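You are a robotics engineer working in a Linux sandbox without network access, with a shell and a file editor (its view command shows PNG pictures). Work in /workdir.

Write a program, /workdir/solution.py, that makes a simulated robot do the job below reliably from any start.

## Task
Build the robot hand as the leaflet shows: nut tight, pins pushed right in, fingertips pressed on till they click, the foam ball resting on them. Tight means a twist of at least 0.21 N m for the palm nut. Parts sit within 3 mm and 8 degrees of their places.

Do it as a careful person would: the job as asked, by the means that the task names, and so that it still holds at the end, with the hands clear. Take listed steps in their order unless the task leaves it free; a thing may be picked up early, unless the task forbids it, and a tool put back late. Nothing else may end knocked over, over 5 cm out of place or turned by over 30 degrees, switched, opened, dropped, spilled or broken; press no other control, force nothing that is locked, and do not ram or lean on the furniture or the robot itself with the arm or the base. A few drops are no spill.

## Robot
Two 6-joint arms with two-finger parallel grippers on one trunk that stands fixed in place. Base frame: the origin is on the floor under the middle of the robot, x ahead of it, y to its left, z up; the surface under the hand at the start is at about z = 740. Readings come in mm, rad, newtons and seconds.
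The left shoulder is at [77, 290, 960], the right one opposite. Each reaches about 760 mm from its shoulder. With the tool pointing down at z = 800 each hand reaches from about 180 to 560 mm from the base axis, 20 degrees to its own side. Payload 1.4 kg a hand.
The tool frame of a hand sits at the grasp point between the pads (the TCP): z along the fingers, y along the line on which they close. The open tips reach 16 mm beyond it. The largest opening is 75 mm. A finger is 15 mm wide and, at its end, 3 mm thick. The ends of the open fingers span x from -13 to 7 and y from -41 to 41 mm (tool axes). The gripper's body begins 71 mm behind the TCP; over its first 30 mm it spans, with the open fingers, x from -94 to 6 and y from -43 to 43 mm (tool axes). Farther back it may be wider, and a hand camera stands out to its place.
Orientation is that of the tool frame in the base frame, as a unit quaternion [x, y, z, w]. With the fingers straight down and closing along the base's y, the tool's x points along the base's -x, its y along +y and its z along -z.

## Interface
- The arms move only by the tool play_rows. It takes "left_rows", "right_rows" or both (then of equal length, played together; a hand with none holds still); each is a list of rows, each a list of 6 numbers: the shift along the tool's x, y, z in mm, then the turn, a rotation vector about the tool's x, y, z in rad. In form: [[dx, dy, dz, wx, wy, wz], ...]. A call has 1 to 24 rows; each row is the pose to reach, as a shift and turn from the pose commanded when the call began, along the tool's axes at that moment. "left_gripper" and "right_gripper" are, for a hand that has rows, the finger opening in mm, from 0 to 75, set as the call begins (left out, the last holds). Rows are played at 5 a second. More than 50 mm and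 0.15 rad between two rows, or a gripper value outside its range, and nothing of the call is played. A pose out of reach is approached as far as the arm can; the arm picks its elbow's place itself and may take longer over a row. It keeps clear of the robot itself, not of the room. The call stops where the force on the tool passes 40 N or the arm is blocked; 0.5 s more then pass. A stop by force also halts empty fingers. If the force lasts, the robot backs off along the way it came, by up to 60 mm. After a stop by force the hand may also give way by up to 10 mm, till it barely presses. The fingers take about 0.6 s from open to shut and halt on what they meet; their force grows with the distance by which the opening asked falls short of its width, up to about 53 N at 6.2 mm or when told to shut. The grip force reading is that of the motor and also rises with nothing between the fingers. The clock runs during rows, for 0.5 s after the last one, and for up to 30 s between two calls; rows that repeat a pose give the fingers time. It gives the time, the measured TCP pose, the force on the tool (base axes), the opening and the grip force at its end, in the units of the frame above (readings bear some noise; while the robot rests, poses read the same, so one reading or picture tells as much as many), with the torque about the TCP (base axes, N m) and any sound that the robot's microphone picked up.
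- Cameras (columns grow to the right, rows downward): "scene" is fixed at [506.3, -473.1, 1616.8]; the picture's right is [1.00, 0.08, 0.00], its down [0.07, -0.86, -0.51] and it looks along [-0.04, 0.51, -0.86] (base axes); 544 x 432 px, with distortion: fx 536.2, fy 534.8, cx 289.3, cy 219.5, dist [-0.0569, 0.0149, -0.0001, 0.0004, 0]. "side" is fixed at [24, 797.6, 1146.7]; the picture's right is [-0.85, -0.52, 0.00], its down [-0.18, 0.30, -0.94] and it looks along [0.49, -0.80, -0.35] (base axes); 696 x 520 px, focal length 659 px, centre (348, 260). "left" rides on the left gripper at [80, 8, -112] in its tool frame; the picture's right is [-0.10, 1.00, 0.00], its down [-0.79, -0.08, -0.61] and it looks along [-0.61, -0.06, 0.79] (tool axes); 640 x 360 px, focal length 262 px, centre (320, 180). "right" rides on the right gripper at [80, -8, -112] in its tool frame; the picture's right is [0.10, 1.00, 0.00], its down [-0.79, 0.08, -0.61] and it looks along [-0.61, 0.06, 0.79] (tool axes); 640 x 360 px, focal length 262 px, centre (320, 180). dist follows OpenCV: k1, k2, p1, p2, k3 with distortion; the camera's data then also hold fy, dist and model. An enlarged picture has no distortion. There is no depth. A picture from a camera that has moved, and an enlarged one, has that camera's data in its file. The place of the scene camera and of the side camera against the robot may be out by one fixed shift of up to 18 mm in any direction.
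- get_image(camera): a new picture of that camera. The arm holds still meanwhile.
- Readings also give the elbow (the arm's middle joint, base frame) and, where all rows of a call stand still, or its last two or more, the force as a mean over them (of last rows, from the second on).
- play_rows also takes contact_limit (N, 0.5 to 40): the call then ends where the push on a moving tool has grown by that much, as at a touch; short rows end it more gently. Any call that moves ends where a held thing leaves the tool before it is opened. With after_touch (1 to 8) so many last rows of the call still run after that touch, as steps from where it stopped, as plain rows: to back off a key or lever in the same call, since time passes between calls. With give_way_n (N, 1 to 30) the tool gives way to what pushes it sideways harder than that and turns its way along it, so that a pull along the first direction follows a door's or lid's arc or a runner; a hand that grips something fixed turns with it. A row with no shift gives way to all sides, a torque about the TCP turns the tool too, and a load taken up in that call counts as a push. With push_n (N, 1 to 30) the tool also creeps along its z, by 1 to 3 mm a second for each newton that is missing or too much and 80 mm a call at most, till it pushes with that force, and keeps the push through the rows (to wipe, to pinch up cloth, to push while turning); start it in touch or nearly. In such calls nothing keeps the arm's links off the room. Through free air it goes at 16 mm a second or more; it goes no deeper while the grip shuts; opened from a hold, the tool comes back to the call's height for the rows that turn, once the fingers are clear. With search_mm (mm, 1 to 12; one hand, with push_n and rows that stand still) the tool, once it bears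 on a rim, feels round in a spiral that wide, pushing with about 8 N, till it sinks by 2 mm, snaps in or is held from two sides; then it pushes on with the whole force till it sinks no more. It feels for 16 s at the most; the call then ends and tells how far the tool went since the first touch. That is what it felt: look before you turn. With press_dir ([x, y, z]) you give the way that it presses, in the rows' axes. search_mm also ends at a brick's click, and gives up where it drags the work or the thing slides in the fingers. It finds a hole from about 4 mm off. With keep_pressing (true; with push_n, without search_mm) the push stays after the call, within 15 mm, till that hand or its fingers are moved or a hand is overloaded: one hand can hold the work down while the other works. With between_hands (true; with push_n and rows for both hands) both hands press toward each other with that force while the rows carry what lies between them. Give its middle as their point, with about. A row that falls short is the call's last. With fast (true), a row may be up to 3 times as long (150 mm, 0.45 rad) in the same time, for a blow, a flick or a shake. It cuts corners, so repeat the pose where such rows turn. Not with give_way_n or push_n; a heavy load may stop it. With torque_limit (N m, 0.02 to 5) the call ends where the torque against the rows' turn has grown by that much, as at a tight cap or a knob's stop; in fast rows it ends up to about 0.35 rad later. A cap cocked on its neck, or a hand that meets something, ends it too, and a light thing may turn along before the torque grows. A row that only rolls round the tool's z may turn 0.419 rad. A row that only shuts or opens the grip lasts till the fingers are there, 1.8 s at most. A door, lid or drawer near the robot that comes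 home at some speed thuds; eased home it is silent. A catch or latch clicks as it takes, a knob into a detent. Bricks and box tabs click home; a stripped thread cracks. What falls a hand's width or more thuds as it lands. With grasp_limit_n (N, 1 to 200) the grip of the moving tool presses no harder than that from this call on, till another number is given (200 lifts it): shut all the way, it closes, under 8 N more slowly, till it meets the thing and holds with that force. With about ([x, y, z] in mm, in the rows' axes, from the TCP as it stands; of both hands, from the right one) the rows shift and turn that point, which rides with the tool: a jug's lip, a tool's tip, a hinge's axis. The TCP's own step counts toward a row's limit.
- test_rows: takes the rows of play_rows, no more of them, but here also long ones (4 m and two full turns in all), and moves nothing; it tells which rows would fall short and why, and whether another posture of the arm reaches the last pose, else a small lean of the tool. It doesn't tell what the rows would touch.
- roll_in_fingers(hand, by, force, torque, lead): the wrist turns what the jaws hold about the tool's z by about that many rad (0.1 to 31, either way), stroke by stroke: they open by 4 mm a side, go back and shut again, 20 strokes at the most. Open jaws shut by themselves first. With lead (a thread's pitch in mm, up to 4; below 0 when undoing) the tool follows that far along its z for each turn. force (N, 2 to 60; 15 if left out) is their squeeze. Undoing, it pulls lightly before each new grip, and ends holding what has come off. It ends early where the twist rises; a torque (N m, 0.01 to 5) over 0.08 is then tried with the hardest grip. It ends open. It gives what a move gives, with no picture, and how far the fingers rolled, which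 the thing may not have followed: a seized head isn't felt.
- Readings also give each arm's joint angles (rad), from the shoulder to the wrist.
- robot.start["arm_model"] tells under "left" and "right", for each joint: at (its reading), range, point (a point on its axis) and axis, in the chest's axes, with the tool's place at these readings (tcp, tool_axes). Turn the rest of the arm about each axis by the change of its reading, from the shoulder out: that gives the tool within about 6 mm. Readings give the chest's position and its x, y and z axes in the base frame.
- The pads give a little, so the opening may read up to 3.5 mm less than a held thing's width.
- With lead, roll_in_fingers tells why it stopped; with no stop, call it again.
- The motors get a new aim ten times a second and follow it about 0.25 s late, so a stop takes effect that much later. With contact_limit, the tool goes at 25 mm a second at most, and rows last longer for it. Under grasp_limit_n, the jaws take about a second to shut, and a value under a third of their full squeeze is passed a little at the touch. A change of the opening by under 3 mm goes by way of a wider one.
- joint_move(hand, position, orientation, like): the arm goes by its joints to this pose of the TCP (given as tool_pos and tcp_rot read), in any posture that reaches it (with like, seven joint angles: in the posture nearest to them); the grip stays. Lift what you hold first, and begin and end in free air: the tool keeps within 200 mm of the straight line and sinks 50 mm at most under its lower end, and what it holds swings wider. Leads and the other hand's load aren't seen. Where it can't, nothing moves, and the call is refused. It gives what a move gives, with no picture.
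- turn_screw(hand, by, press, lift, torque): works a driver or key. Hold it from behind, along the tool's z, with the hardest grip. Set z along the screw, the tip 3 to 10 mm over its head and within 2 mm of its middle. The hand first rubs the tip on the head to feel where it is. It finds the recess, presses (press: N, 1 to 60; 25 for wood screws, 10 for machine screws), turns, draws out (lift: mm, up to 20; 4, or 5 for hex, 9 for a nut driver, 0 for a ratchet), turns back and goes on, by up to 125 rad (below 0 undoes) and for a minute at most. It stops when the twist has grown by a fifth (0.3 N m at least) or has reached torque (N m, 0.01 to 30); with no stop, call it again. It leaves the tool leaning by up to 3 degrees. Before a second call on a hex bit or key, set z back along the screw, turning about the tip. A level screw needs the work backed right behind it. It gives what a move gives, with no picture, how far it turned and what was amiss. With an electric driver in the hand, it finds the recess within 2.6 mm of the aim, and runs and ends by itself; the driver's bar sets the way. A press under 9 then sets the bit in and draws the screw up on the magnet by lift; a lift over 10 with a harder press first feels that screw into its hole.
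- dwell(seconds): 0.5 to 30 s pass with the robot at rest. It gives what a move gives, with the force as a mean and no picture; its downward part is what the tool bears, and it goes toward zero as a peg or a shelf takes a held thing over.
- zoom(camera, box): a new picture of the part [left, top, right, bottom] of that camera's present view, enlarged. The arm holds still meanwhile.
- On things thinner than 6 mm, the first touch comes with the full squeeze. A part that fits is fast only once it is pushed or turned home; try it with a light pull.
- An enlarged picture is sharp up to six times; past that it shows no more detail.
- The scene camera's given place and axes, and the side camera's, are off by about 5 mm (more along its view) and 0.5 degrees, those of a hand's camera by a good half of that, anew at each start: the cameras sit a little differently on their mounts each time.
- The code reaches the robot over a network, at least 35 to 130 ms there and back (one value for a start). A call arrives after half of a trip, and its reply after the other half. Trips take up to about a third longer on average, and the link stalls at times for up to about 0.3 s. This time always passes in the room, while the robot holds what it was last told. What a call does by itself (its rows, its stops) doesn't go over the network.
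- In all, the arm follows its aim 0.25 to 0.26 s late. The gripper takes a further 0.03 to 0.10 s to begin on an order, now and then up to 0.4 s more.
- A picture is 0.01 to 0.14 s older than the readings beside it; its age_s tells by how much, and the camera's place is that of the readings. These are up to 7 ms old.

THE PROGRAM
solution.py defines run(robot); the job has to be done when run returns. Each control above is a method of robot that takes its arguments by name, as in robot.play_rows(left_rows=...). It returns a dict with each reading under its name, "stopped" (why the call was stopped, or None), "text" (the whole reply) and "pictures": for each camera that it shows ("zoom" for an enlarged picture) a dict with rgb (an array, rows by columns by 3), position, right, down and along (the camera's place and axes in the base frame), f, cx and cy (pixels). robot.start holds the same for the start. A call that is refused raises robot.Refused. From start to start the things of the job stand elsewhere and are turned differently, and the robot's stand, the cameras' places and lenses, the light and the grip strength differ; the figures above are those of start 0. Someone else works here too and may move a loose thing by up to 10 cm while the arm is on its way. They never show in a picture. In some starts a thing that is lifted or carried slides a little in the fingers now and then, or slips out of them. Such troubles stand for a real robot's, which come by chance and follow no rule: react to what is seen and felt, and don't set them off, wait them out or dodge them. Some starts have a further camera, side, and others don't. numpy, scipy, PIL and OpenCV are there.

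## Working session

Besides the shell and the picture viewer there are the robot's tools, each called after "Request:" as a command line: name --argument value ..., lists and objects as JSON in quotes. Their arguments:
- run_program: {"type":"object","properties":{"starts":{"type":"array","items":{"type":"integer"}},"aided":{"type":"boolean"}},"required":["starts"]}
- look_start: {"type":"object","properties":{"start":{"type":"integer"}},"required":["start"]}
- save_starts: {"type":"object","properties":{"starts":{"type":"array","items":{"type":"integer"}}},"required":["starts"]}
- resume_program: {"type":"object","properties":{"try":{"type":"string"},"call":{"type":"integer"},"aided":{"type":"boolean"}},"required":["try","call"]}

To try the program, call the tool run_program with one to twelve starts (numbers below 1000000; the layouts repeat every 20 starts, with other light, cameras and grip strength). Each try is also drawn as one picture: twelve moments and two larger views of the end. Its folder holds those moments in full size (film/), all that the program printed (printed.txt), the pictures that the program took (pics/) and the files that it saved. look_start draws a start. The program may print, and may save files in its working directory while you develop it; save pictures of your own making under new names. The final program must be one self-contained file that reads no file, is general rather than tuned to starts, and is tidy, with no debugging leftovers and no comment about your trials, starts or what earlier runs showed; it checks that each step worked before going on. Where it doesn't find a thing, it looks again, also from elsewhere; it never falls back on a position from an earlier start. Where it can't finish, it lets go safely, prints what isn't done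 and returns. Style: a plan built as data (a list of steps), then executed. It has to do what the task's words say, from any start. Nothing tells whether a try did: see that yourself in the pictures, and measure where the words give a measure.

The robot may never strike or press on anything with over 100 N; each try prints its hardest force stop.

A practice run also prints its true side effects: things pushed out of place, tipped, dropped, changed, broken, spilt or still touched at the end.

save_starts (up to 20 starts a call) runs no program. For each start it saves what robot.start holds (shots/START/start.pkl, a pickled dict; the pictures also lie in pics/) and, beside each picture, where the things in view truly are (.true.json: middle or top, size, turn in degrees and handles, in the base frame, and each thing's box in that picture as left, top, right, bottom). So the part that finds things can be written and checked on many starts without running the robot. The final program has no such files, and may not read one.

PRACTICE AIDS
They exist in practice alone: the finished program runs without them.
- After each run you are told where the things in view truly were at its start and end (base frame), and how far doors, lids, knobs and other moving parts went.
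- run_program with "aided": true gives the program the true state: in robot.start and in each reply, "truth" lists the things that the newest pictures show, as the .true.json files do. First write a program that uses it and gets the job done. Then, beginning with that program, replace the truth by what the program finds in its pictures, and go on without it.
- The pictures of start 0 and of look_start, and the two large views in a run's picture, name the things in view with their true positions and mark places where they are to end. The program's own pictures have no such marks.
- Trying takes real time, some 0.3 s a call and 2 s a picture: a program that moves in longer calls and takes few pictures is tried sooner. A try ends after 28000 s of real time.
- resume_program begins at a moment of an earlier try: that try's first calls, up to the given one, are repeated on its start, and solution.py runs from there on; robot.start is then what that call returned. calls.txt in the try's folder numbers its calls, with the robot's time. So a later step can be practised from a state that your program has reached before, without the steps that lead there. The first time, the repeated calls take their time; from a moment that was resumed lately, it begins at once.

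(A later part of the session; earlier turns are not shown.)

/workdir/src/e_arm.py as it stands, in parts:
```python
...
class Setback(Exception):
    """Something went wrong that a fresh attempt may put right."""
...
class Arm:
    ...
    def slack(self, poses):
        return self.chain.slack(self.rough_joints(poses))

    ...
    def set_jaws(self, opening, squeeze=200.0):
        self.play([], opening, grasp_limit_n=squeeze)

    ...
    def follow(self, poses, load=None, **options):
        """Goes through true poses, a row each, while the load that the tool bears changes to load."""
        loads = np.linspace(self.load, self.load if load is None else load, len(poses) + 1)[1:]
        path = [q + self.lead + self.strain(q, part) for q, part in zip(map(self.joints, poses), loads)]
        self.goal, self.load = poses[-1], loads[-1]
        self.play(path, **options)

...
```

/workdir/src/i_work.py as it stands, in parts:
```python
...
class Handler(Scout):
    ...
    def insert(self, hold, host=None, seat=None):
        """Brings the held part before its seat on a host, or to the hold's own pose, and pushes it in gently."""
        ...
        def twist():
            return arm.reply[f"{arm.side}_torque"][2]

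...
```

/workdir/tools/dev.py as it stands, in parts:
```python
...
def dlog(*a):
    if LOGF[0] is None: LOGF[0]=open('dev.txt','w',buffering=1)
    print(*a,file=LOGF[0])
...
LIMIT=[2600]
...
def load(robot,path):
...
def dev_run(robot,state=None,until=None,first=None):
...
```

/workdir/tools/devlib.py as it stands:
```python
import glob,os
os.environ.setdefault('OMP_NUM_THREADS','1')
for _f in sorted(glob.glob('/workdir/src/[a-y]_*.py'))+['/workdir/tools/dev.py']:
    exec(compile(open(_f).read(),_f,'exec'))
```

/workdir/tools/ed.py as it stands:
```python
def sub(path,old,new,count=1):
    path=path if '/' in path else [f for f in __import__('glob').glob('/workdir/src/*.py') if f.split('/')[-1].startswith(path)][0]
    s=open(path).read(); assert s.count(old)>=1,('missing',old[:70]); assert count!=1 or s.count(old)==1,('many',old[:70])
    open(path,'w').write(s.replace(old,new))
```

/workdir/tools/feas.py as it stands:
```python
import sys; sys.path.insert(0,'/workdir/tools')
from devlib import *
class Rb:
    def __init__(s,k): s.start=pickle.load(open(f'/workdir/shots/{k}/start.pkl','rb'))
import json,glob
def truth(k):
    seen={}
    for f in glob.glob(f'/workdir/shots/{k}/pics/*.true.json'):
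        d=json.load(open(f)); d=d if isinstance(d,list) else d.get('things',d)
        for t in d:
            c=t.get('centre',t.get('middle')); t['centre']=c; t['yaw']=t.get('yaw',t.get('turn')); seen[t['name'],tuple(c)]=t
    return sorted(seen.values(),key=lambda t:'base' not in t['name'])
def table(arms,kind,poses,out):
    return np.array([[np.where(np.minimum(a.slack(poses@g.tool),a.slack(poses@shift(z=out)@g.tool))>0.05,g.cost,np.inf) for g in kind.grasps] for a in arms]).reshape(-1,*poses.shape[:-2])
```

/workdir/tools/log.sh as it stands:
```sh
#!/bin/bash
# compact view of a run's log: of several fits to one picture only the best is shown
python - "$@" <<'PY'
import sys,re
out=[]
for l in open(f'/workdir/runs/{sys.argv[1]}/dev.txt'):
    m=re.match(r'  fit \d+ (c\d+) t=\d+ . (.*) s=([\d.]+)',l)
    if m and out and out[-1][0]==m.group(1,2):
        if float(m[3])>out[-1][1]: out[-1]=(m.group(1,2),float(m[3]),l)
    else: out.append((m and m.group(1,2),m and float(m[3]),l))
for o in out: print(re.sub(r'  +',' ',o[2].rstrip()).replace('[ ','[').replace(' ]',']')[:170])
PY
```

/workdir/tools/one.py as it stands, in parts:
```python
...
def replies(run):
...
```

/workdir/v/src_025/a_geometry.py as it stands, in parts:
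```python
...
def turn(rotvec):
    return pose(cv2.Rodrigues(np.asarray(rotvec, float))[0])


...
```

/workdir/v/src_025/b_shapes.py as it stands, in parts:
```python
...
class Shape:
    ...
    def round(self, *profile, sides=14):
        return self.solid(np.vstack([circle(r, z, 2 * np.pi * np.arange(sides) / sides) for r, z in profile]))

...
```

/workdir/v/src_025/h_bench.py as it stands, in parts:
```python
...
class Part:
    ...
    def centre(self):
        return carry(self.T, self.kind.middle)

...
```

Request:
run_program --starts '[40,44,48,49,50,51,52,53,54,56]'

```text
start 40: the program ran to its end; ended at 1369 s after 961 calls; force stops 0; side effects: none; picture: runs/028_start40/film.png
truly, at the start (base frame, mm): wrist base middle [560.0, 70.0, 787.0], turned -113.0 degrees; palm plate middle [326.0, 248.0, 755.0], turned 83.0 degrees; finger motor middle [504.0, 244.0, 764.0], turned 129.0 degrees; robot finger middle [526.0, -141.0, 795.0], turned 10.0 degrees; knuckle pin middle [338.0, 3.0, 748.0], turned -55.0 degrees; finger motor middle [309.0, 103.0, 764.0], turned -2.0 degrees; robot finger middle [536.0, -200.0, 795.0], turned 10.0 degrees; knuckle pin middle [290.0, -61.0, 748.0], turned -111.0 degrees; finger motor middle [538.0, 376.0, 764.0], turned -88.0 degrees; robot finger middle [546.0, -259.0, 795.0], turned 10.0 degrees; knuckle pin middle [314.0, -139.0, 748.0], turned -114.0 degrees; small foam ball middle [291.0, -276.0, 765.0], turned -91.0 degrees; fingertip middle [536.0, -41.0, 750.0], turned 130.0 degrees; fingertip middle [442.0, -119.0, 750.0], turned 89.0 degrees; fingertip middle [328.0, -187.0, 750.0], turned -76.0 degrees; palm nut middle [418.0, 434.0, 747.0], turned 75.0 degrees
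truly, at the end (base frame, mm): wrist base middle [327.0, -4.0, 787.0], turned -134.0 degrees; palm plate middle [330.0, 7.0, 827.0], turned -15.0 degrees; finger motor middle [343.0, -20.0, 794.0], turned 99.0 degrees; robot finger middle [338.0, 38.0, 867.0], turned 75.0 degrees; knuckle pin middle [350.0, 46.0, 832.0], turned 80.0 degrees; finger motor middle [333.0, 18.0, 794.0], turned -62.0 degrees; robot finger middle [357.0, -33.0, 867.0], turned -45.0 degrees; knuckle pin middle [358.0, -47.0, 833.0], turned -43.0 degrees; finger motor middle [305.0, -9.0, 794.0], turned 147.0 degrees; robot finger middle [286.0, -14.0, 867.0], turned -165.0 degrees; knuckle pin middle [273.0, -8.0, 832.0], turned -164.0 degrees; small foam ball middle [327.0, -3.0, 945.0], turned 60.0 degrees; fingertip middle [331.0, 14.0, 915.0], turned 179.0 degrees; fingertip middle [339.0, -15.0, 915.0], turned 76.0 degrees; fingertip middle [310.0, -7.0, 915.0], turned -40.0 degrees; palm nut middle [327.0, -4.0, 827.0], turned -15.0 degrees
put the second pin on the palm plate: the pin is not where it was
built

start 44: the program ran to its end; ended at 1446 s after 968 calls; force stops 0; side effects: none; picture: runs/028_start44/film.png
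truly, at the start (base frame, mm): wrist base middle [353.0, 124.0, 787.0], turned 102.0 degrees; palm plate middle [491.0, 371.0, 755.0], turned 117.0 degrees; finger motor middle [416.0, 241.0, 764.0], turned 164.0 degrees; robot finger middle [562.0, -21.0, 795.0], turned 11.0 degrees; knuckle pin middle [320.0, 9.0, 748.0], turned -76.0 degrees; finger motor middle [296.0, 371.0, 764.0], turned -61.0 degrees; robot finger middle [573.0, -80.0, 795.0], turned 11.0 degrees; knuckle pin middle [379.0, -36.0, 748.0], turned -89.0 degrees; finger motor middle [612.0, 396.0, 764.0], turned -89.0 degrees; robot finger middle [584.0, -139.0, 795.0], turned 11.0 degrees; knuckle pin middle [345.0, -98.0, 748.0], turned -94.0 degrees; small foam ball middle [479.0, -163.0, 765.0], turned 101.0 degrees; fingertip middle [475.0, 87.0, 750.0], turned 110.0 degrees; fingertip middle [456.0, -17.0, 750.0], turned -66.0 degrees; fingertip middle [492.0, -77.0, 750.0], turned 79.0 degrees; palm nut middle [507.0, 184.0, 747.0], turned 173.0 degrees
truly, at the end (base frame, mm): wrist base middle [354.0, 50.0, 787.0], turned 111.0 degrees; palm plate middle [345.0, 46.0, 827.0], turned 111.0 degrees; finger motor middle [332.0, 42.0, 794.0], turned 48.0 degrees; robot finger middle [361.0, 91.0, 867.0], turned 81.0 degrees; knuckle pin middle [390.0, 9.0, 832.0], turned -40.0 degrees; finger motor middle [372.0, 35.0, 794.0], turned -126.0 degrees; robot finger middle [388.0, 23.0, 867.0], turned -39.0 degrees; knuckle pin middle [372.0, 100.0, 833.0], turned 81.0 degrees; finger motor middle [357.0, 73.0, 794.0], turned 170.0 degrees; robot finger middle [315.0, 34.0, 867.0], turned -159.0 degrees; knuckle pin middle [302.0, 39.0, 832.0], turned -158.0 degrees; small foam ball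 middle [355.0, 49.0, 946.0], turned 140.0 degrees; fingertip middle [368.0, 38.0, 915.0], turned 115.0 degrees; fingertip middle [357.0, 66.0, 915.0], turned -4.0 degrees; fingertip middle [338.0, 43.0, 915.0], turned 120.0 degrees; palm nut middle [354.0, 50.0, 827.0], turned 106.0 degrees
take the arms' bearings: the left hand does not see the wrist base
built

start 48: the program ran to its end; ended at 1331 s after 931 calls; force stops 0; side effects: none; picture: runs/028_start48/film.png
truly, at the start (base frame, mm): wrist base middle [455.0, 145.0, 787.0], turned -134.0 degrees; palm plate middle [274.0, 253.0, 755.0], turned -12.0 degrees; finger motor middle [407.0, 305.0, 764.0], turned 66.0 degrees; robot finger middle [503.0, -11.0, 795.0], turned -8.0 degrees; knuckle pin middle [222.0, 106.0, 748.0], turned -121.0 degrees; finger motor middle [391.0, 439.0, 764.0], turned 56.0 degrees; robot finger middle [495.0, -70.0, 795.0], turned -8.0 degrees; knuckle pin middle [355.0, 15.0, 748.0], turned -94.0 degrees; finger motor middle [240.0, 414.0, 764.0], turned 46.0 degrees; robot finger middle [487.0, -130.0, 795.0], turned -8.0 degrees; knuckle pin middle [302.0, -107.0, 748.0], turned -66.0 degrees; small foam ball middle [341.0, -203.0, 766.0], turned -93.0 degrees; fingertip middle [308.0, 79.0, 750.0], turned -171.0 degrees; fingertip middle [301.0, 27.0, 750.0], turned -105.0 degrees; fingertip middle [404.0, -141.0, 750.0], turned 10.0 degrees; palm nut middle [300.0, 366.0, 747.0], turned 29.0 degrees
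truly, at the end (base frame, mm): wrist base middle [359.0, 118.0, 787.0], turned -155.0 degrees; palm plate middle [366.0, 126.0, 827.0], turned -36.0 degrees; finger motor middle [336.0, 120.0, 794.0], turned 57.0 degrees; robot finger middle [377.0, 79.0, 867.0], turned -66.0 degrees; knuckle pin middle [308.0, 132.0, 832.0], turned 176.0 degrees; finger motor middle [369.0, 97.0, 794.0], turned -4.0 degrees; robot finger middle [385.0, 152.0, 867.0], turned 54.0 degrees; knuckle pin middle [373.0, 66.0, 833.0], turned -67.0 degrees; finger motor middle [373.0, 137.0, 794.0], turned 18.0 degrees; robot finger middle [317.0, 121.0, 867.0], turned 174.0 degrees; knuckle pin middle [398.0, 154.0, 832.0], turned 54.0 degrees; small foam ball middle [360.0, 118.0, 946.0], turned -64.0 degrees; fingertip middle [342.0, 119.0, 916.0], turned -139.0 degrees; fingertip middle [370.0, 132.0, 915.0], turned -89.0 degrees; fingertip middle [367.0, 102.0, 915.0], turned -9.0 degrees; palm nut middle [359.0, 118.0, 827.0], turned -74.0 degrees
built

start 49: the program ran to its end; ended at 1493 s after 967 calls; force stops 0; side effects: none; picture: runs/028_start49/film.png
truly, at the start (base frame, mm): wrist base middle [339.0, 145.0, 787.0], turned 147.0 degrees; palm plate middle [386.0, 508.0, 755.0], turned 149.0 degrees; finger motor middle [486.0, 97.0, 764.0], turned 39.0 degrees; robot finger middle [569.0, 37.0, 795.0], turned -1.0 degrees; knuckle pin middle [373.0, 28.0, 748.0], turned -101.0 degrees; finger motor middle [597.0, 144.0, 764.0], turned -131.0 degrees; robot finger middle [568.0, -23.0, 795.0], turned -1.0 degrees; knuckle pin middle [326.0, -21.0, 748.0], turned -121.0 degrees; finger motor middle [496.0, 297.0, 764.0], turned -61.0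 degrees; robot finger middle [567.0, -83.0, 795.0], turned -1.0 degrees; knuckle pin middle [374.0, -108.0, 748.0], turned -101.0 degrees; small foam ball middle [422.0, -287.0, 765.0], turned -38.0 degrees; fingertip middle [508.0, 144.0, 750.0], turned -98.0 degrees; fingertip middle [441.0, -12.0, 750.0], turned -75.0 degrees; fingertip middle [489.0, -45.0, 750.0], turned -164.0 degrees; palm nut middle [521.0, 195.0, 747.0], turned 28.0 degrees
truly, at the end (base frame, mm): wrist base middle [321.0, 31.0, 787.0], turned 105.0 degrees; palm plate middle [310.0, 28.0, 827.0], turned 106.0 degrees; finger motor middle [326.0, 54.0, 794.0], turned 100.0 degrees; robot finger middle [351.0, 1.0, 867.0], turned -44.0 degrees; knuckle pin middle [343.0, 80.0, 833.0], turned 75.0 degrees; finger motor middle [337.0, 15.0, 794.0], turned -162.0 degrees; robot finger middle [331.0, 72.0, 867.0], turned 76.0 degrees; knuckle pin middle [266.0, 26.0, 832.0], turned -163.0 degrees; finger motor middle [299.0, 25.0, 794.0], turned -176.0 degrees; robot finger middle [280.0, 19.0, 867.0], turned -164.0 degrees; knuckle pin middle [351.0, -13.0, 832.0], turned -47.0 degrees; small foam ball middle [320.0, 30.0, 946.0], turned 6.0 degrees; fingertip middle [325.0, 48.0, 916.0], turned 159.0 degrees; fingertip middle [333.0, 19.0, 915.0], turned -102.0 degrees; fingertip middle [304.0, 26.0, 915.0], turned -132.0 degrees; palm nut middle [321.0, 31.0, 827.0], turned -31.0 degrees
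built

start 50: the program ran to its end; ended at 1385 s after 934 calls; force stops 0; side effects: none; picture: runs/028_start50/film.png
truly, at the start (base frame, mm): wrist base middle [517.0, 78.0, 787.0], turned 175.0 degrees; palm plate middle [416.0, 318.0, 755.0], turned 11.0 degrees; finger motor middle [302.0, 289.0, 764.0], turned 168.0 degrees; robot finger middle [572.0, -101.0, 795.0], turned -4.0 degrees; knuckle pin middle [330.0, -26.0, 748.0], turned -79.0 degrees; finger motor middle [386.0, 107.0, 764.0], turned 83.0 degrees; robot finger middle [567.0, -161.0, 795.0], turned -4.0 degrees; knuckle pin middle [263.0, 0.0, 748.0], turned -125.0 degrees; finger motor middle [446.0, 213.0, 764.0], turned -8.0 degrees; robot finger middle [562.0, -220.0, 795.0], turned -4.0 degrees; knuckle pin middle [328.0, -109.0, 748.0], turned -66.0 degrees; small foam ball middle [521.0, -309.0, 766.0], turned -105.0 degrees; fingertip middle [455.0, -42.0, 750.0], turned 34.0 degrees; fingertip middle [380.0, -41.0, 750.0], turned -91.0 degrees; fingertip middle [338.0, -184.0, 750.0], turned -160.0 degrees; palm nut middle [322.0, 445.0, 747.0], turned -28.0 degrees
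truly, at the end (base frame, mm): wrist base middle [386.0, -314.0, 787.0], turned 114.0 degrees; palm plate middle [395.0, -321.0, 827.0], turned -126.0 degrees; finger motor middle [405.0, -328.0, 794.0], turned 51.0 degrees; robot finger middle [391.0, -272.0, 867.0], turned 84.0 degrees; knuckle pin middle [334.0, -327.0, 833.0], turned -157.0 degrees; finger motor middle [365.0, -323.0, 794.0], turned 51.0 degrees; robot finger middle [421.0, -339.0, 867.0], turned -36.0 degrees; knuckle pin middle [402.0, -263.0, 832.0], turned 82.0 degrees; finger motor middle [389.0, -291.0, 794.0], turned -109.0 degrees; robot finger middle [348.0, -332.0, 867.0], turned -156.0 degrees; knuckle pin middle [423.0, -353.0, 832.0], turned -39.0 degrees; small foam ball middle [386.0, -314.0, 946.0], turned -67.0 degrees; fingertip middle [389.0, -297.0, 916.0], turned 60.0 degrees; fingertip middle [371.0, -322.0, 915.0], turned -135.0 degrees; fingertip middle [401.0, -324.0, 915.0], turned 161.0 degrees; palm nut middle [386.0, -314.0, 827.0], turned 156.0 degrees
built

start 51: the program ran to its end; ended at 1418 s after 1013 calls; force stops 0; side effects: none; picture: runs/028_start51/film.png
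truly, at the start (base frame, mm): wrist base middle [500.0, 45.0, 787.0], turned 164.0 degrees; palm plate middle [354.0, 223.0, 755.0], turned -120.0 degrees; finger motor middle [318.0, 366.0, 764.0], turned -81.0 degrees; robot finger middle [548.0, -110.0, 795.0], turned -6.0 degrees; knuckle pin middle [349.0, 45.0, 748.0], turned -115.0 degrees; finger motor middle [581.0, 155.0, 764.0], turned 29.0 degrees; robot finger middle [542.0, -170.0, 795.0], turned -6.0 degrees; knuckle pin middle [363.0, -77.0, 748.0], turned -74.0 degrees; finger motor middle [508.0, 206.0, 764.0], turned 63.0 degrees; robot finger middle [536.0, -230.0, 795.0], turned -6.0 degrees; knuckle pin middle [283.0, -192.0, 748.0], turned -127.0 degrees; small foam ball middle [342.0, -331.0, 765.0], turned -17.0 degrees; fingertip middle [460.0, -82.0, 750.0], turned -96.0 degrees; fingertip middle [312.0, -35.0, 750.0], turned 62.0 degrees; fingertip middle [451.0, -207.0, 750.0], turned 98.0 degrees; palm nut middle [437.0, 387.0, 747.0], turned -21.0 degrees
truly, at the end (base frame, mm): wrist base middle [364.0, 28.0, 787.0], turned -128.0 degrees; palm plate middle [372.0, 21.0, 827.0], turned -127.0 degrees; finger motor middle [382.0, 14.0, 794.0], turned -123.0 degrees; robot finger middle [369.0, 70.0, 867.0], turned 83.0 degrees; knuckle pin middle [400.0, -12.0, 832.0], turned -37.0 degrees; finger motor middle [343.0, 19.0, 794.0], turned 39.0 degrees; robot finger middle [397.0, 2.0, 867.0], turned -37.0 degrees; knuckle pin middle [380.0, 79.0, 832.0], turned 83.0 degrees; finger motor middle [367.0, 51.0, 794.0], turned 81.0 degrees; robot finger middle [324.0, 11.0, 867.0], turned -157.0 degrees; knuckle pin middle [311.0, 16.0, 833.0], turned -157.0 degrees; small foam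 ball middle [364.0, 28.0, 946.0], turned -28.0 degrees; fingertip middle [378.0, 17.0, 915.0], turned -93.0 degrees; fingertip middle [348.0, 21.0, 915.0], turned 93.0 degrees; fingertip middle [366.0, 45.0, 915.0], turned 161.0 degrees; palm nut middle [364.0, 28.0, 827.0], turned -102.0 degrees
put the second motor on the wrist base: the left arm stopped in row 8 (left hand): the held thing left the tool; the commanded pose is now the measured one
put the first pin on the palm plate: the right arm fell short
built

start 52: the program ran to its end; ended at 1507 s after 986 calls; force stops 0; side effects: none; picture: runs/028_start52/film.png
truly, at the start (base frame, mm): wrist base middle [493.0, 264.0, 787.0], turned -113.0 degrees; palm plate middle [296.0, 351.0, 755.0], turned 173.0 degrees; finger motor middle [260.0, 206.0, 764.0], turned -29.0 degrees; robot finger middle [524.0, -31.0, 795.0], turned 9.0 degrees; knuckle pin middle [234.0, 57.0, 748.0], turned -127.0 degrees; finger motor middle [476.0, 457.0, 764.0], turned 106.0 degrees; robot finger middle [534.0, -90.0, 795.0], turned 9.0 degrees; knuckle pin middle [417.0, -27.0, 748.0], turned -96.0 degrees; finger motor middle [327.0, 517.0, 764.0], turned -19.0 degrees; robot finger middle [544.0, -149.0, 795.0], turned 9.0 degrees; knuckle pin middle [254.0, -33.0, 748.0], turned -60.0 degrees; small foam ball middle [492.0, -254.0, 765.0], turned 153.0 degrees; fingertip middle [345.0, 25.0, 750.0], turned 47.0 degrees; fingertip middle [435.0, 66.0, 750.0], turned -4.0 degrees; fingertip middle [409.0, -112.0, 750.0], turned 174.0 degrees; palm nut middle [412.0, 586.0, 747.0], turned -15.0 degrees
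truly, at the end (base frame, mm): wrist base middle [381.0, 57.0, 787.0], turned -115.0 degrees; palm plate middle [390.0, 52.0, 827.0], turned -115.0 degrees; finger motor middle [361.0, 43.0, 794.0], turned -108.0 degrees; robot finger middle [346.0, 33.0, 867.0], turned -145.0 degrees; knuckle pin middle [425.0, 25.0, 832.0], turned -26.0 degrees; finger motor middle [378.0, 79.0, 794.0], turned -3.0 degrees; robot finger middle [419.0, 39.0, 867.0], turned -25.0 degrees; knuckle pin middle [331.0, 34.0, 833.0], turned -144.0 degrees; finger motor middle [401.0, 46.0, 794.0], turned -99.0 degrees; robot finger middle [377.0, 99.0, 867.0], turned 95.0 degrees; knuckle pin middle [386.0, 110.0, 832.0], turned 97.0 degrees; small foam ball middle [381.0, 57.0, 946.0], turned -155.0 degrees; fingertip middle [380.0, 74.0, 915.0], turned 94.0 degrees; fingertip middle [367.0, 47.0, 915.0], turned -65.0 degrees; fingertip middle [397.0, 49.0, 915.0], turned -168.0 degrees; palm nut middle [381.0, 57.0, 827.0], turned -121.0 degrees
take the arms' bearings: the left hand does not see the wrist base
built

start 53: the program ran to its end; ended at 1590 s after 1044 calls; force stops 0; side effects: none; picture: runs/028_start53/film.png
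truly, at the start (base frame, mm): wrist base middle [502.0, 104.0, 787.0], turned 2.0 degrees; palm plate middle [272.0, 260.0, 755.0], turned 15.0 degrees; finger motor middle [436.0, 227.0, 764.0], turned 17.0 degrees; robot finger middle [483.0, -40.0, 795.0], turned 31.0 degrees; knuckle pin middle [343.0, 145.0, 748.0], turned -118.0 degrees; finger motor middle [370.0, 520.0, 764.0], turned -54.0 degrees; robot finger middle [513.0, -91.0, 795.0], turned 31.0 degrees; knuckle pin middle [254.0, 13.0, 748.0], turned -119.0 degrees; finger motor middle [433.0, 334.0, 764.0], turned -161.0 degrees; robot finger middle [544.0, -143.0, 795.0], turned 31.0 degrees; knuckle pin middle [240.0, -96.0, 748.0], turned -82.0 degrees; small foam ball middle [432.0, -242.0, 765.0], turned -133.0 degrees; fingertip middle [406.0, 121.0, 750.0], turned 85.0 degrees; fingertip middle [405.0, 42.0, 750.0], turned 68.0 degrees; fingertip middle [401.0, -108.0, 750.0], turned -89.0 degrees; palm nut middle [537.0, 575.0, 747.0], turned 170.0 degrees
truly, at the end (base frame, mm): wrist base middle [321.0, -9.0, 787.0], turned -18.0 degrees; palm plate middle [328.0, -17.0, 827.0], turned -138.0 degrees; finger motor middle [298.0, -13.0, 794.0], turned -133.0 degrees; robot finger middle [280.0, -18.0, 867.0], turned -168.0 degrees; knuckle pin middle [346.0, 38.0, 832.0], turned 73.0 degrees; finger motor middle [336.0, -26.0, 794.0], turned -134.0 degrees; robot finger middle [350.0, -41.0, 867.0], turned -47.0 degrees; knuckle pin middle [267.0, -11.0, 833.0], turned -167.0 degrees; finger motor middle [328.0, 13.0, 794.0], turned -86.0 degrees; robot finger middle [334.0, 31.0, 867.0], turned 72.0 degrees; knuckle pin middle [350.0, -55.0, 832.0], turned -48.0 degrees; small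 foam ball middle [322.0, -10.0, 945.0], turned -88.0 degrees; fingertip middle [304.0, -13.0, 915.0], turned 80.0 degrees; fingertip middle [335.0, -24.0, 916.0], turned -6.0 degrees; fingertip middle [326.0, 7.0, 915.0], turned -80.0 degrees; palm nut middle [321.0, -9.0, 827.0], turned 23.0 degrees
put the first motor on the wrist base: the motor is not where it was
built

start 54: the program ran to its end; ended at 1300 s after 842 calls; force stops 0; side effects: none; picture: runs/028_start54/film.png
truly, at the start (base frame, mm): wrist base middle [363.0, 145.0, 787.0], turned 104.0 degrees; palm plate middle [560.0, 486.0, 755.0], turned 95.0 degrees; finger motor middle [423.0, 366.0, 764.0], turned 37.0 degrees; robot finger middle [544.0, 82.0, 795.0], turned 24.0 degrees; knuckle pin middle [336.0, 24.0, 748.0], turned -72.0 degrees; finger motor middle [321.0, 433.0, 764.0], turned -163.0 degrees; robot finger middle [568.0, 27.0, 795.0], turned 24.0 degrees; knuckle pin middle [408.0, 21.0, 748.0], turned -107.0 degrees; finger motor middle [402.0, 461.0, 764.0], turned -170.0 degrees; robot finger middle [593.0, -28.0, 795.0], turned 24.0 degrees; knuckle pin middle [317.0, -88.0, 748.0], turned -66.0 degrees; small foam ball middle [350.0, -274.0, 765.0], turned 68.0 degrees; fingertip middle [469.0, -6.0, 750.0], turned -109.0 degrees; fingertip middle [422.0, -39.0, 750.0], turned -101.0 degrees; fingertip middle [481.0, -125.0, 750.0], turned -32.0 degrees; palm nut middle [506.0, 304.0, 747.0], turned 147.0 degrees
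truly, at the end (base frame, mm): wrist base middle [397.0, 154.0, 787.0], turned 93.0 degrees; palm plate middle [401.0, 163.0, 827.0], turned -27.0 degrees; finger motor middle [407.0, 175.0, 794.0], turned 82.0 degrees; robot finger middle [420.0, 119.0, 867.0], turned -57.0 degrees; knuckle pin middle [429.0, 197.0, 832.0], turned 64.0 degrees; finger motor middle [409.0, 135.0, 794.0], turned 146.0 degrees; robot finger middle [416.0, 192.0, 867.0], turned 63.0 degrees; knuckle pin middle [417.0, 104.0, 833.0], turned -54.0 degrees; finger motor middle [374.0, 154.0, 794.0], turned 168.0 degrees; robot finger middle [354.0, 151.0, 867.0], turned -177.0 degrees; knuckle pin middle [343.0, 161.0, 832.0], turned -175.0 degrees; small foam ball middle [396.0, 154.0, 946.0], turned 100.0 degrees; fingertip middle [379.0, 153.0, 915.0], turned -113.0 degrees; fingertip middle [405.0, 170.0, 916.0], turned 45.0 degrees; fingertip middle [406.0, 140.0, 916.0], turned -13.0 degrees; palm nut middle [397.0, 154.0, 827.0], turned 52.0 degrees
built

start 56: the program ran to its end; ended at 1471 s after 971 calls; force stops 0; side effects: none; picture: runs/028_start56/film.png
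truly, at the start (base frame, mm): wrist base middle [345.0, 163.0, 787.0], turned -72.0 degrees; palm plate middle [441.0, 337.0, 755.0], turned 84.0 degrees; finger motor middle [597.0, 221.0, 764.0], turned -175.0 degrees; robot finger middle [587.0, 0.0, 795.0], turned -9.0 degrees; knuckle pin middle [317.0, 31.0, 748.0], turned -81.0 degrees; finger motor middle [325.0, 368.0, 764.0], turned 51.0 degrees; robot finger middle [578.0, -59.0, 795.0], turned -9.0 degrees; knuckle pin middle [427.0, -75.0, 748.0], turned -96.0 degrees; finger motor middle [524.0, 131.0, 764.0], turned 78.0 degrees; robot finger middle [568.0, -118.0, 795.0], turned -9.0 degrees; knuckle pin middle [335.0, -18.0, 748.0], turned -115.0 degrees; small foam ball middle [479.0, -151.0, 766.0], turned -96.0 degrees; fingertip middle [432.0, 27.0, 750.0], turned 174.0 degrees; fingertip middle [481.0, 77.0, 750.0], turned -74.0 degrees; fingertip middle [442.0, -6.0, 750.0], turned 88.0 degrees; palm nut middle [542.0, 451.0, 747.0], turned 39.0 degrees
truly, at the end (base frame, mm): wrist base middle [367.0, 125.0, 787.0], turned -33.0 degrees; palm plate middle [356.0, 125.0, 827.0], turned 87.0 degrees; finger motor middle [343.0, 126.0, 794.0], turned -171.0 degrees; robot finger middle [386.0, 86.0, 867.0], turned -63.0 degrees; knuckle pin middle [403.0, 163.0, 833.0], turned 56.0 degrees; finger motor middle [377.0, 105.0, 794.0], turned 6.0 degrees; robot finger middle [390.0, 160.0, 867.0], turned 57.0 degrees; knuckle pin middle [382.0, 73.0, 832.0], turned -63.0 degrees; finger motor middle [379.0, 145.0, 794.0], turned -56.0 degrees; robot finger middle [324.0, 127.0, 867.0], turned 177.0 degrees; knuckle pin middle [314.0, 137.0, 832.0], turned 177.0 degrees; small foam ball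 middle [367.0, 124.0, 945.0], turned -57.0 degrees; fingertip middle [376.0, 139.0, 915.0], turned 179.0 degrees; fingertip middle [349.0, 125.0, 915.0], turned -8.0 degrees; fingertip middle [375.0, 107.0, 916.0], turned 153.0 degrees; palm nut middle [367.0, 125.0, 827.0], turned -155.0 degrees
put the second motor on the wrist base: the left arm stopped in row 3 (left hand): the held thing left the tool; the commanded pose is now the measured one
built
```

View /workdir/runs/028_start50/film.png

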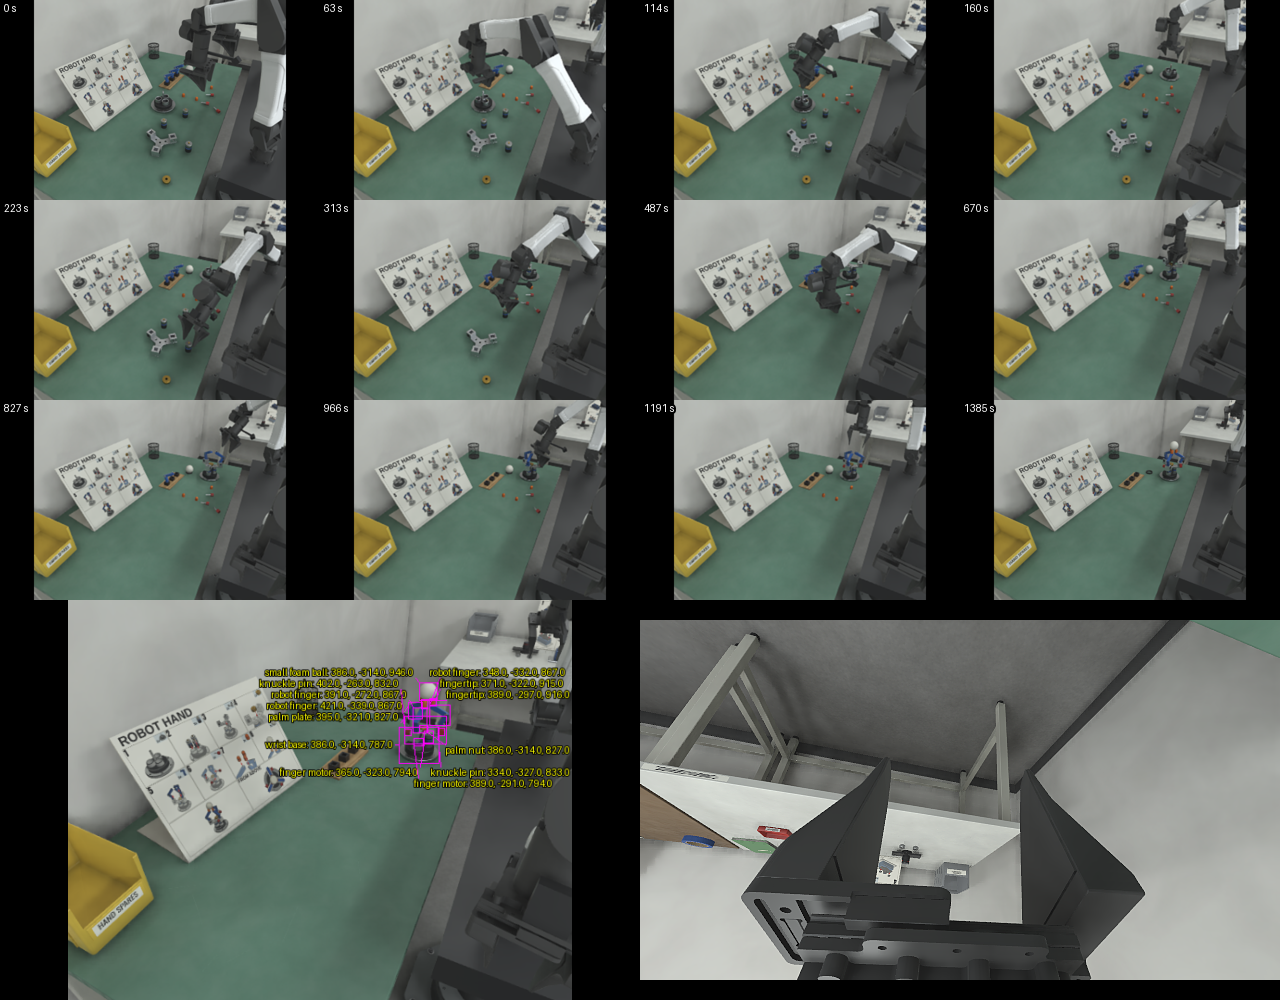

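```bash
cd /workdir; cp -r src v/src_028; cat > tools/measures.py <<'E'
"""twist at the nut's last stroke, clamp widths, sounds"""
import pickle,glob,sys,collections,numpy as np
for f in sorted(glob.glob(f'/workdir/runs/{sys.argv[1]}_*/replies.pkl')):
    clamp=[];heard=collections.Counter();tw=[];idle=[];mode=None;F=0
    with open(f,'rb') as h:
        try:
            pickle.load(h)
            while True:
                name,k,r=pickle.load(h)
                if r.get('heard'): heard[str(r['heard'])]+=1
                for s in('left','right'):
                    if s+'_rows' not in k: continue
                    F=max(F,np.linalg.norm(r[s+'_wrist_force']))
                    if k.get(s+'_gripper')==0 and 40<r[s+'_grip_width']<56 and k.get('grasp_limit_n',200)>100: clamp.append(r[s+'_grip_width'])
                    if 'torque_limit' in k: mode=s; idle.append(r[s+'_torque'][2]); tw=[]
                    elif mode and s+'_gripper' not in k: tw.append(r[s+'_torque'][2])
                    else: mode=None
        except EOFError: pass
    print(f.split('/')[3][4:],'idle',np.median(idle[:-1]).round(2),len(idle),'last',idle[-1],tw,'clamp',clamp,dict(heard),'F',round(F))
E
python tools/measures.py 028
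```

```text
start40 idle 0.04 19 last 0.0 [0.15, 0.21, 0.31, 0.28, 0.3, 0.36, 0.04] clamp [46.2, 46.2, 46.2] {'snap': 3} F 13
start44 idle 0.04 19 last -0.05 [0.1, 0.14, 0.14, 0.23, 0.26, 0.3, 0.33, 0.33, 0.37, -0.05] clamp [46.2, 46.2, 46.2] {'snap': 3} F 12
start48 idle 0.04 19 last -0.03 [0.1, 0.18, 0.21, 0.23, 0.38, 0.04] clamp [46.0, 46.0, 46.0] {'snap': 3} F 13
start49 idle 0.05 19 last -0.02 [0.12, 0.3, 0.26, 0.27, 0.3, 0.39, -0.03] clamp [46.0, 46.0, 46.3] {'snap': 3} F 22
start50 idle 0.06 19 last -0.09 [0.17, 0.2, 0.28, 0.46, 0.03] clamp [45.9, 45.9, 45.9] {'snap': 3} F 13
start51 idle 0.03 19 last -0.05 [0.11, 0.18, 0.23, 0.25, 0.33, 0.05] clamp [46.0, 46.0, 46.0] {'snap': 3} F 12
start52 idle 0.04 20 last -0.01 [0.15, 0.19, 0.24, 0.28, 0.17, 0.35, 0.07] clamp [46.0, 46.0, 46.0] {'snap': 3} F 13
start53 idle 0.04 19 last 0.01 [0.12, 0.22, 0.24, 0.33, 0.04] clamp [46.2, 46.0, 46.0] {'snap': 3} F 12
start54 idle 0.04 19 last -0.09 [0.12, 0.19, 0.16, 0.21, 0.29, 0.27, 0.3, 0.35, 0.04] clamp [46.0, 46.0, 46.0] {'snap': 3} F 14
start56 idle 0.06 19 last -0.03 [0.13, 0.2, 0.22, 0.27, 0.32, 0.34, 0.37, 0.44, 0.01] clamp [46.0, 46.0, 46.0] {'snap': 3} F 14
```

```bash
cd /workdir; for f in runs/0{1,2}*/printed.txt; do grep -H "left the tool\|not where it was\|does not see" $f | cut -c6-100 | sed 's/.printed.txt//; s/stopped in row.*/DROP/' | uniq | head -2; done; bash tools/log.sh 028_start51 | grep -B8 -A8 "fell short" | cut -c1-150; grep -B1 -A3 "out of reach" runs/028_start51/replies.txt | cut -c1-300 | head
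```

```text
017_start0:put the first pin on the palm plate: the pin is not where it was
019_start0:put the second pin on the palm plate: the pin is not where it was
019_start0:put the second pin on the palm plate: the left arm DROP
021_start0:put the second pin on the palm plate: the pin is not where it was
021_start0:put the third fingertip on the third finger: the hand that is being buil
022_start33:put the third motor on the wrist base: the left arm DROP
022_start33:put the first pin on the palm plate: the right arm DROP
022_start34:stand the wrist base within reach: the pin is not where it was
022_start34:put the first motor on the wrist base: the left arm DROP
022_start35:put the second motor on the wrist base: the motor is not where it was
022_start35:put the first finger on the palm plate: the finger is not where it was
022_start36:put the third finger on the palm plate: the hand that is being built is
022_start36:put the third finger on the palm plate: the finger is not where it was
022_start37:put the palm nut on the palm plate: the palm nut is not where it was
022_start39:put the third motor on the wrist base: the motor is not where it was
022_start39:put the palm nut on the palm plate: the left arm DROP
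024_start29:stand the wrist base within reach: the pin is not where it was
024_start29:put the palm nut on the palm plate: the palm nut is not where it was
024_start32:take the arms' bearings: the left hand does not see the wrist base
024_start32:put the palm nut on the palm plate: the palm nut is not where it was
024_start35:put the palm nut on the palm plate: the palm nut is not where it was
024_start37:put the palm nut on the palm plate: the palm nut is not where it was
024_start41:put the palm nut on the palm plate: the palm nut is not where it was
024_start42:take the arms' bearings there: the right hand does not see the wrist ba
024_start42:put the palm nut on the palm plate: the palm nut is not where it was
024_start43:put the palm nut on the palm plate: the palm nut is not where it was
024_start45:put the palm nut on the palm plate: the palm nut is not where it was
024_start46:put the palm nut on the palm plate: the palm nut is not where it was
024_start47:put the second motor on the wrist base: the left arm DROP
024_start47:put the palm plate on the wrist base: the left arm DROP
025_start32:stand the wrist base within reach: the pin is not where it was
025_start37:take the arms' bearings: the left hand does not see the wrist base
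025_start41:stand the wrist base within reach: the pin is not where it was
025_start41:put the palm nut on the palm plate: the left arm DROP
025_start45:stand the wrist base within reach: the pin is not where it was
025_start45:put the palm nut on the palm plate: the left arm DROP
025_start46:take the arms' bearings there: the right hand does not see the wrist ba
025_start47:put the second pin on the palm plate: the right arm DROP
028_start40:put the second pin on the palm plate: the pin is not where it was
028_start44:take the arms' bearings: the left hand does not see the wrist base
028_start51:put the second motor on the wrist base: the left arm DROP
028_start52:take the arms' bearings: the left hand does not see the wrist base
028_start53:put the first motor on the wrist base: the motor is not where it was
028_start56:put the second motor on the wrist base: the left arm DROP
 press c667 aim 0 True at 1.2 side=[-0.3 1. 0.] push 2.0 F=[-3.7, -2.4, 1.8]
 fit 306 c669 t=935 r finger* s=0.65 n=185 d=[-0. -0.9 -0.2] r=[-0.9 0.1 0.2] z=79.1 tilt=[0.4 0.6]
 insert r lean 22 open 34 cost 0.09 load=[-0. 0. -4.] F=[0.5, -0.3, 5.5]
 fit 308 c675 t=943 r wrist base+5 s=0.61 n=1099 d=[0.7 -1.6 -1.1] r=[0.2 0.2 0.2] z=-1.1 tilt=[0.2 -0.2]
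 fit 309 c675 t=943 r finger s=0.76 n=333 d=[-0.3 -1.6 -0.1] r=[2.6 -0.3 -0.1] z=78.5 tilt=[-0.2 -2.5]
 inspect finger 0.33
=== saved after put the third finger on the palm plate t=943 cpu=86 675
 call 676 play_rows None {'right hand out of reach, approached as far as the arm can': "row 14 (row 14: the arm would meet the robot's body; short by 
!!! setback the right arm fell short play < sweep < fly < travel < reach_for < pick < g < fetch < mount < work
 fit 323 c679 t=954 r pin s=0.61 n=171 d=[-1.7 0.5 -2.3] r=[1.4 1.4 0.3] z=4.2 tilt=[-45.8 34.5]
 fit 324 c681 t=954 r pin s=0.56 n=169 d=[0.1 -0.1 -0.2] r=[0.1 0.3 0.1] z=4.1 tilt=[-45.8 34.4]
 pick pin r lean -1 open 38 cost 0.84 w=16.9 at [265.8 -188.3]
 fit 325 c690 t=970 r pin* s=0.57 n=147 d=[-0. -0.4 -0.4] r=[0.9 0.4 0.] z=89.4 tilt=[-22.7 52.6]
 fit 327 c691 t=970 r wrist base+5 s=0.66 n=360 d=[-0.3 1. -1.1] r=[0.3 0.6 -0.4] z=-1.1 tilt=[0.6 -0.3]
 fit 328 c696 t=973 r pin* s=0.57 n=125 d=[-0.1 0.1 -0.1] r=[0.2 -0.1 -0.3] z=94.1 tilt=[-22.2 52.8]
 fit 330 c697 t=973 r palm plate+5 s=0.74 n=88 d=[1.7 -1.5 1.] r=[0. -0.3 -0.1] z=71.9 tilt=[0.3 -0.1]
 press c706 aim 23 False at 25.3 side=[1.9 0.8 2.3] push 2.8 F=[0.3, 1.6, 0.7]
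right_elbow: [94.8, -268.9, 1222.8]
right hand out of reach, approached as far as the arm can: row 14 (row 14: the arm would meet the robot's body; short by 8.0 mm and 0.0 rad)
right joints allow a turn about the tool's z of: [4.189, -0.175]
chest position: [0.1, -0.1, 960.1]
chest axes: [[1.0, 0.0, 0.0], [0.0, 1.0, 0.0], [0.0, 0.0, 1.0]]
```

```bash
cd /workdir; python - <<'E'
import sys; sys.path.insert(0,'tools')
from ed import sub
sub('i_','THREAD, PITCH, TIGHT = 8.0, 1.25, 0.3','THREAD, PITCH, TIGHT = 8.0, 1.25, 0.31')
sub('i_','''                for _ in range(12):
                    if twist() > free + TIGHT:
                        return
                    further = axis @ turn(-EZ * 3 * DEG) @ inv(axis) @ arm.goal
                    if arm.slack(further) > 0.02:
                        arm.follow([further] * 2)
''','''                for _ in range(14):
                    before, further = twist(), axis @ turn(-EZ * 3 * DEG) @ inv(axis) @ arm.goal
                    arm.follow([further if arm.slack(further) > 0.02 else arm.goal] * 2)
                    if (before + twist()) / 2 > free + TIGHT:
                        return
''')
sub('j_','''        costs += 0.001 * np.linalg.norm(places - places[0], axis=1)[:, None]
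''','''        brink = np.maximum(150 - cdist(places, GRID[::3, ::3][bench.margin[::3, ::3] == 0]).min(1), 0)
        costs += (0.001 * np.linalg.norm(places - places[0], axis=1) + 0.004 * brink)[:, None]
''')
E
cat >> tools/dev.py <<'E'
def simulate_drops(plan):
    """plan: {kind name: (nth sweep with it in the jaws, share of the way)}"""
    sweep=Arm.sweep; count={}
    def dropping(self,path,opening=None):
        if self.held:
            k=self.held.kind.name; count[k]=count.get(k,0)+1
            if k in plan and count[k]==plan[k][0]:
                cut=int(len(path)*plan[k][1]); dlog('### simulated drop',k,cut,len(path))
                if cut: sweep(self,path[:cut])
                dlog('### at',(self.T@self.grip.T)[:3,3])
                sweep(self,path[cut:cut+3],self.width+8); self.set_jaws(0)
                raise Setback(f'simulated drop')
        sweep(self,path,opening)
    Arm.sweep=dropping
E
cat > solution.py <<'E'
import sys; sys.path.insert(0,'/workdir/tools')
from devlib import *
def run(robot):
    g=np.random.default_rng()
    kinds=[FINGER,PIN,TIP,BALL] if g.random()<.6 else [MOTOR,PLATE,NUT,PIN,TIP,BALL]
    LIMIT[0]=3000
    simulate_drops({k.name:(g.integers(k.count)+1,g.random()*.8) for k in kinds})
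    dev_run(robot)
E
cp solution.py tools/stub_drop.py; python tools/dry.py 10 3 | tail -5
```

```text
10 left 0 calls 402 looks 143 t 754 cpu 51
3 left 0 calls 434 looks 149 t 807 cpu 58
```

```bash
cd /workdir; python - <<'E'
import sys; sys.path.insert(0,'tools')
from ed import sub
sub('j_','''        brink = np.maximum(150 - cdist(places, GRID[::3, ::3][bench.margin[::3, ::3] == 0]).min(1), 0)
        costs += (0.001 * np.linalg.norm(places - places[0], axis=1) + 0.004 * brink)[:, None]
''','''        middle = np.mean([part.centre[:2] for part in bench.parts], axis=0)
        costs += 0.001 * cdist(places, places[:1]) + (cdist(places, [middle]) / 500) ** 2
''')
E
python tools/dry.py 10 3 | tail -5
```

```text
10 left 0 calls 423 looks 149 t 761 cpu 64
3 left 0 calls 434 looks 149 t 807 cpu 63
```

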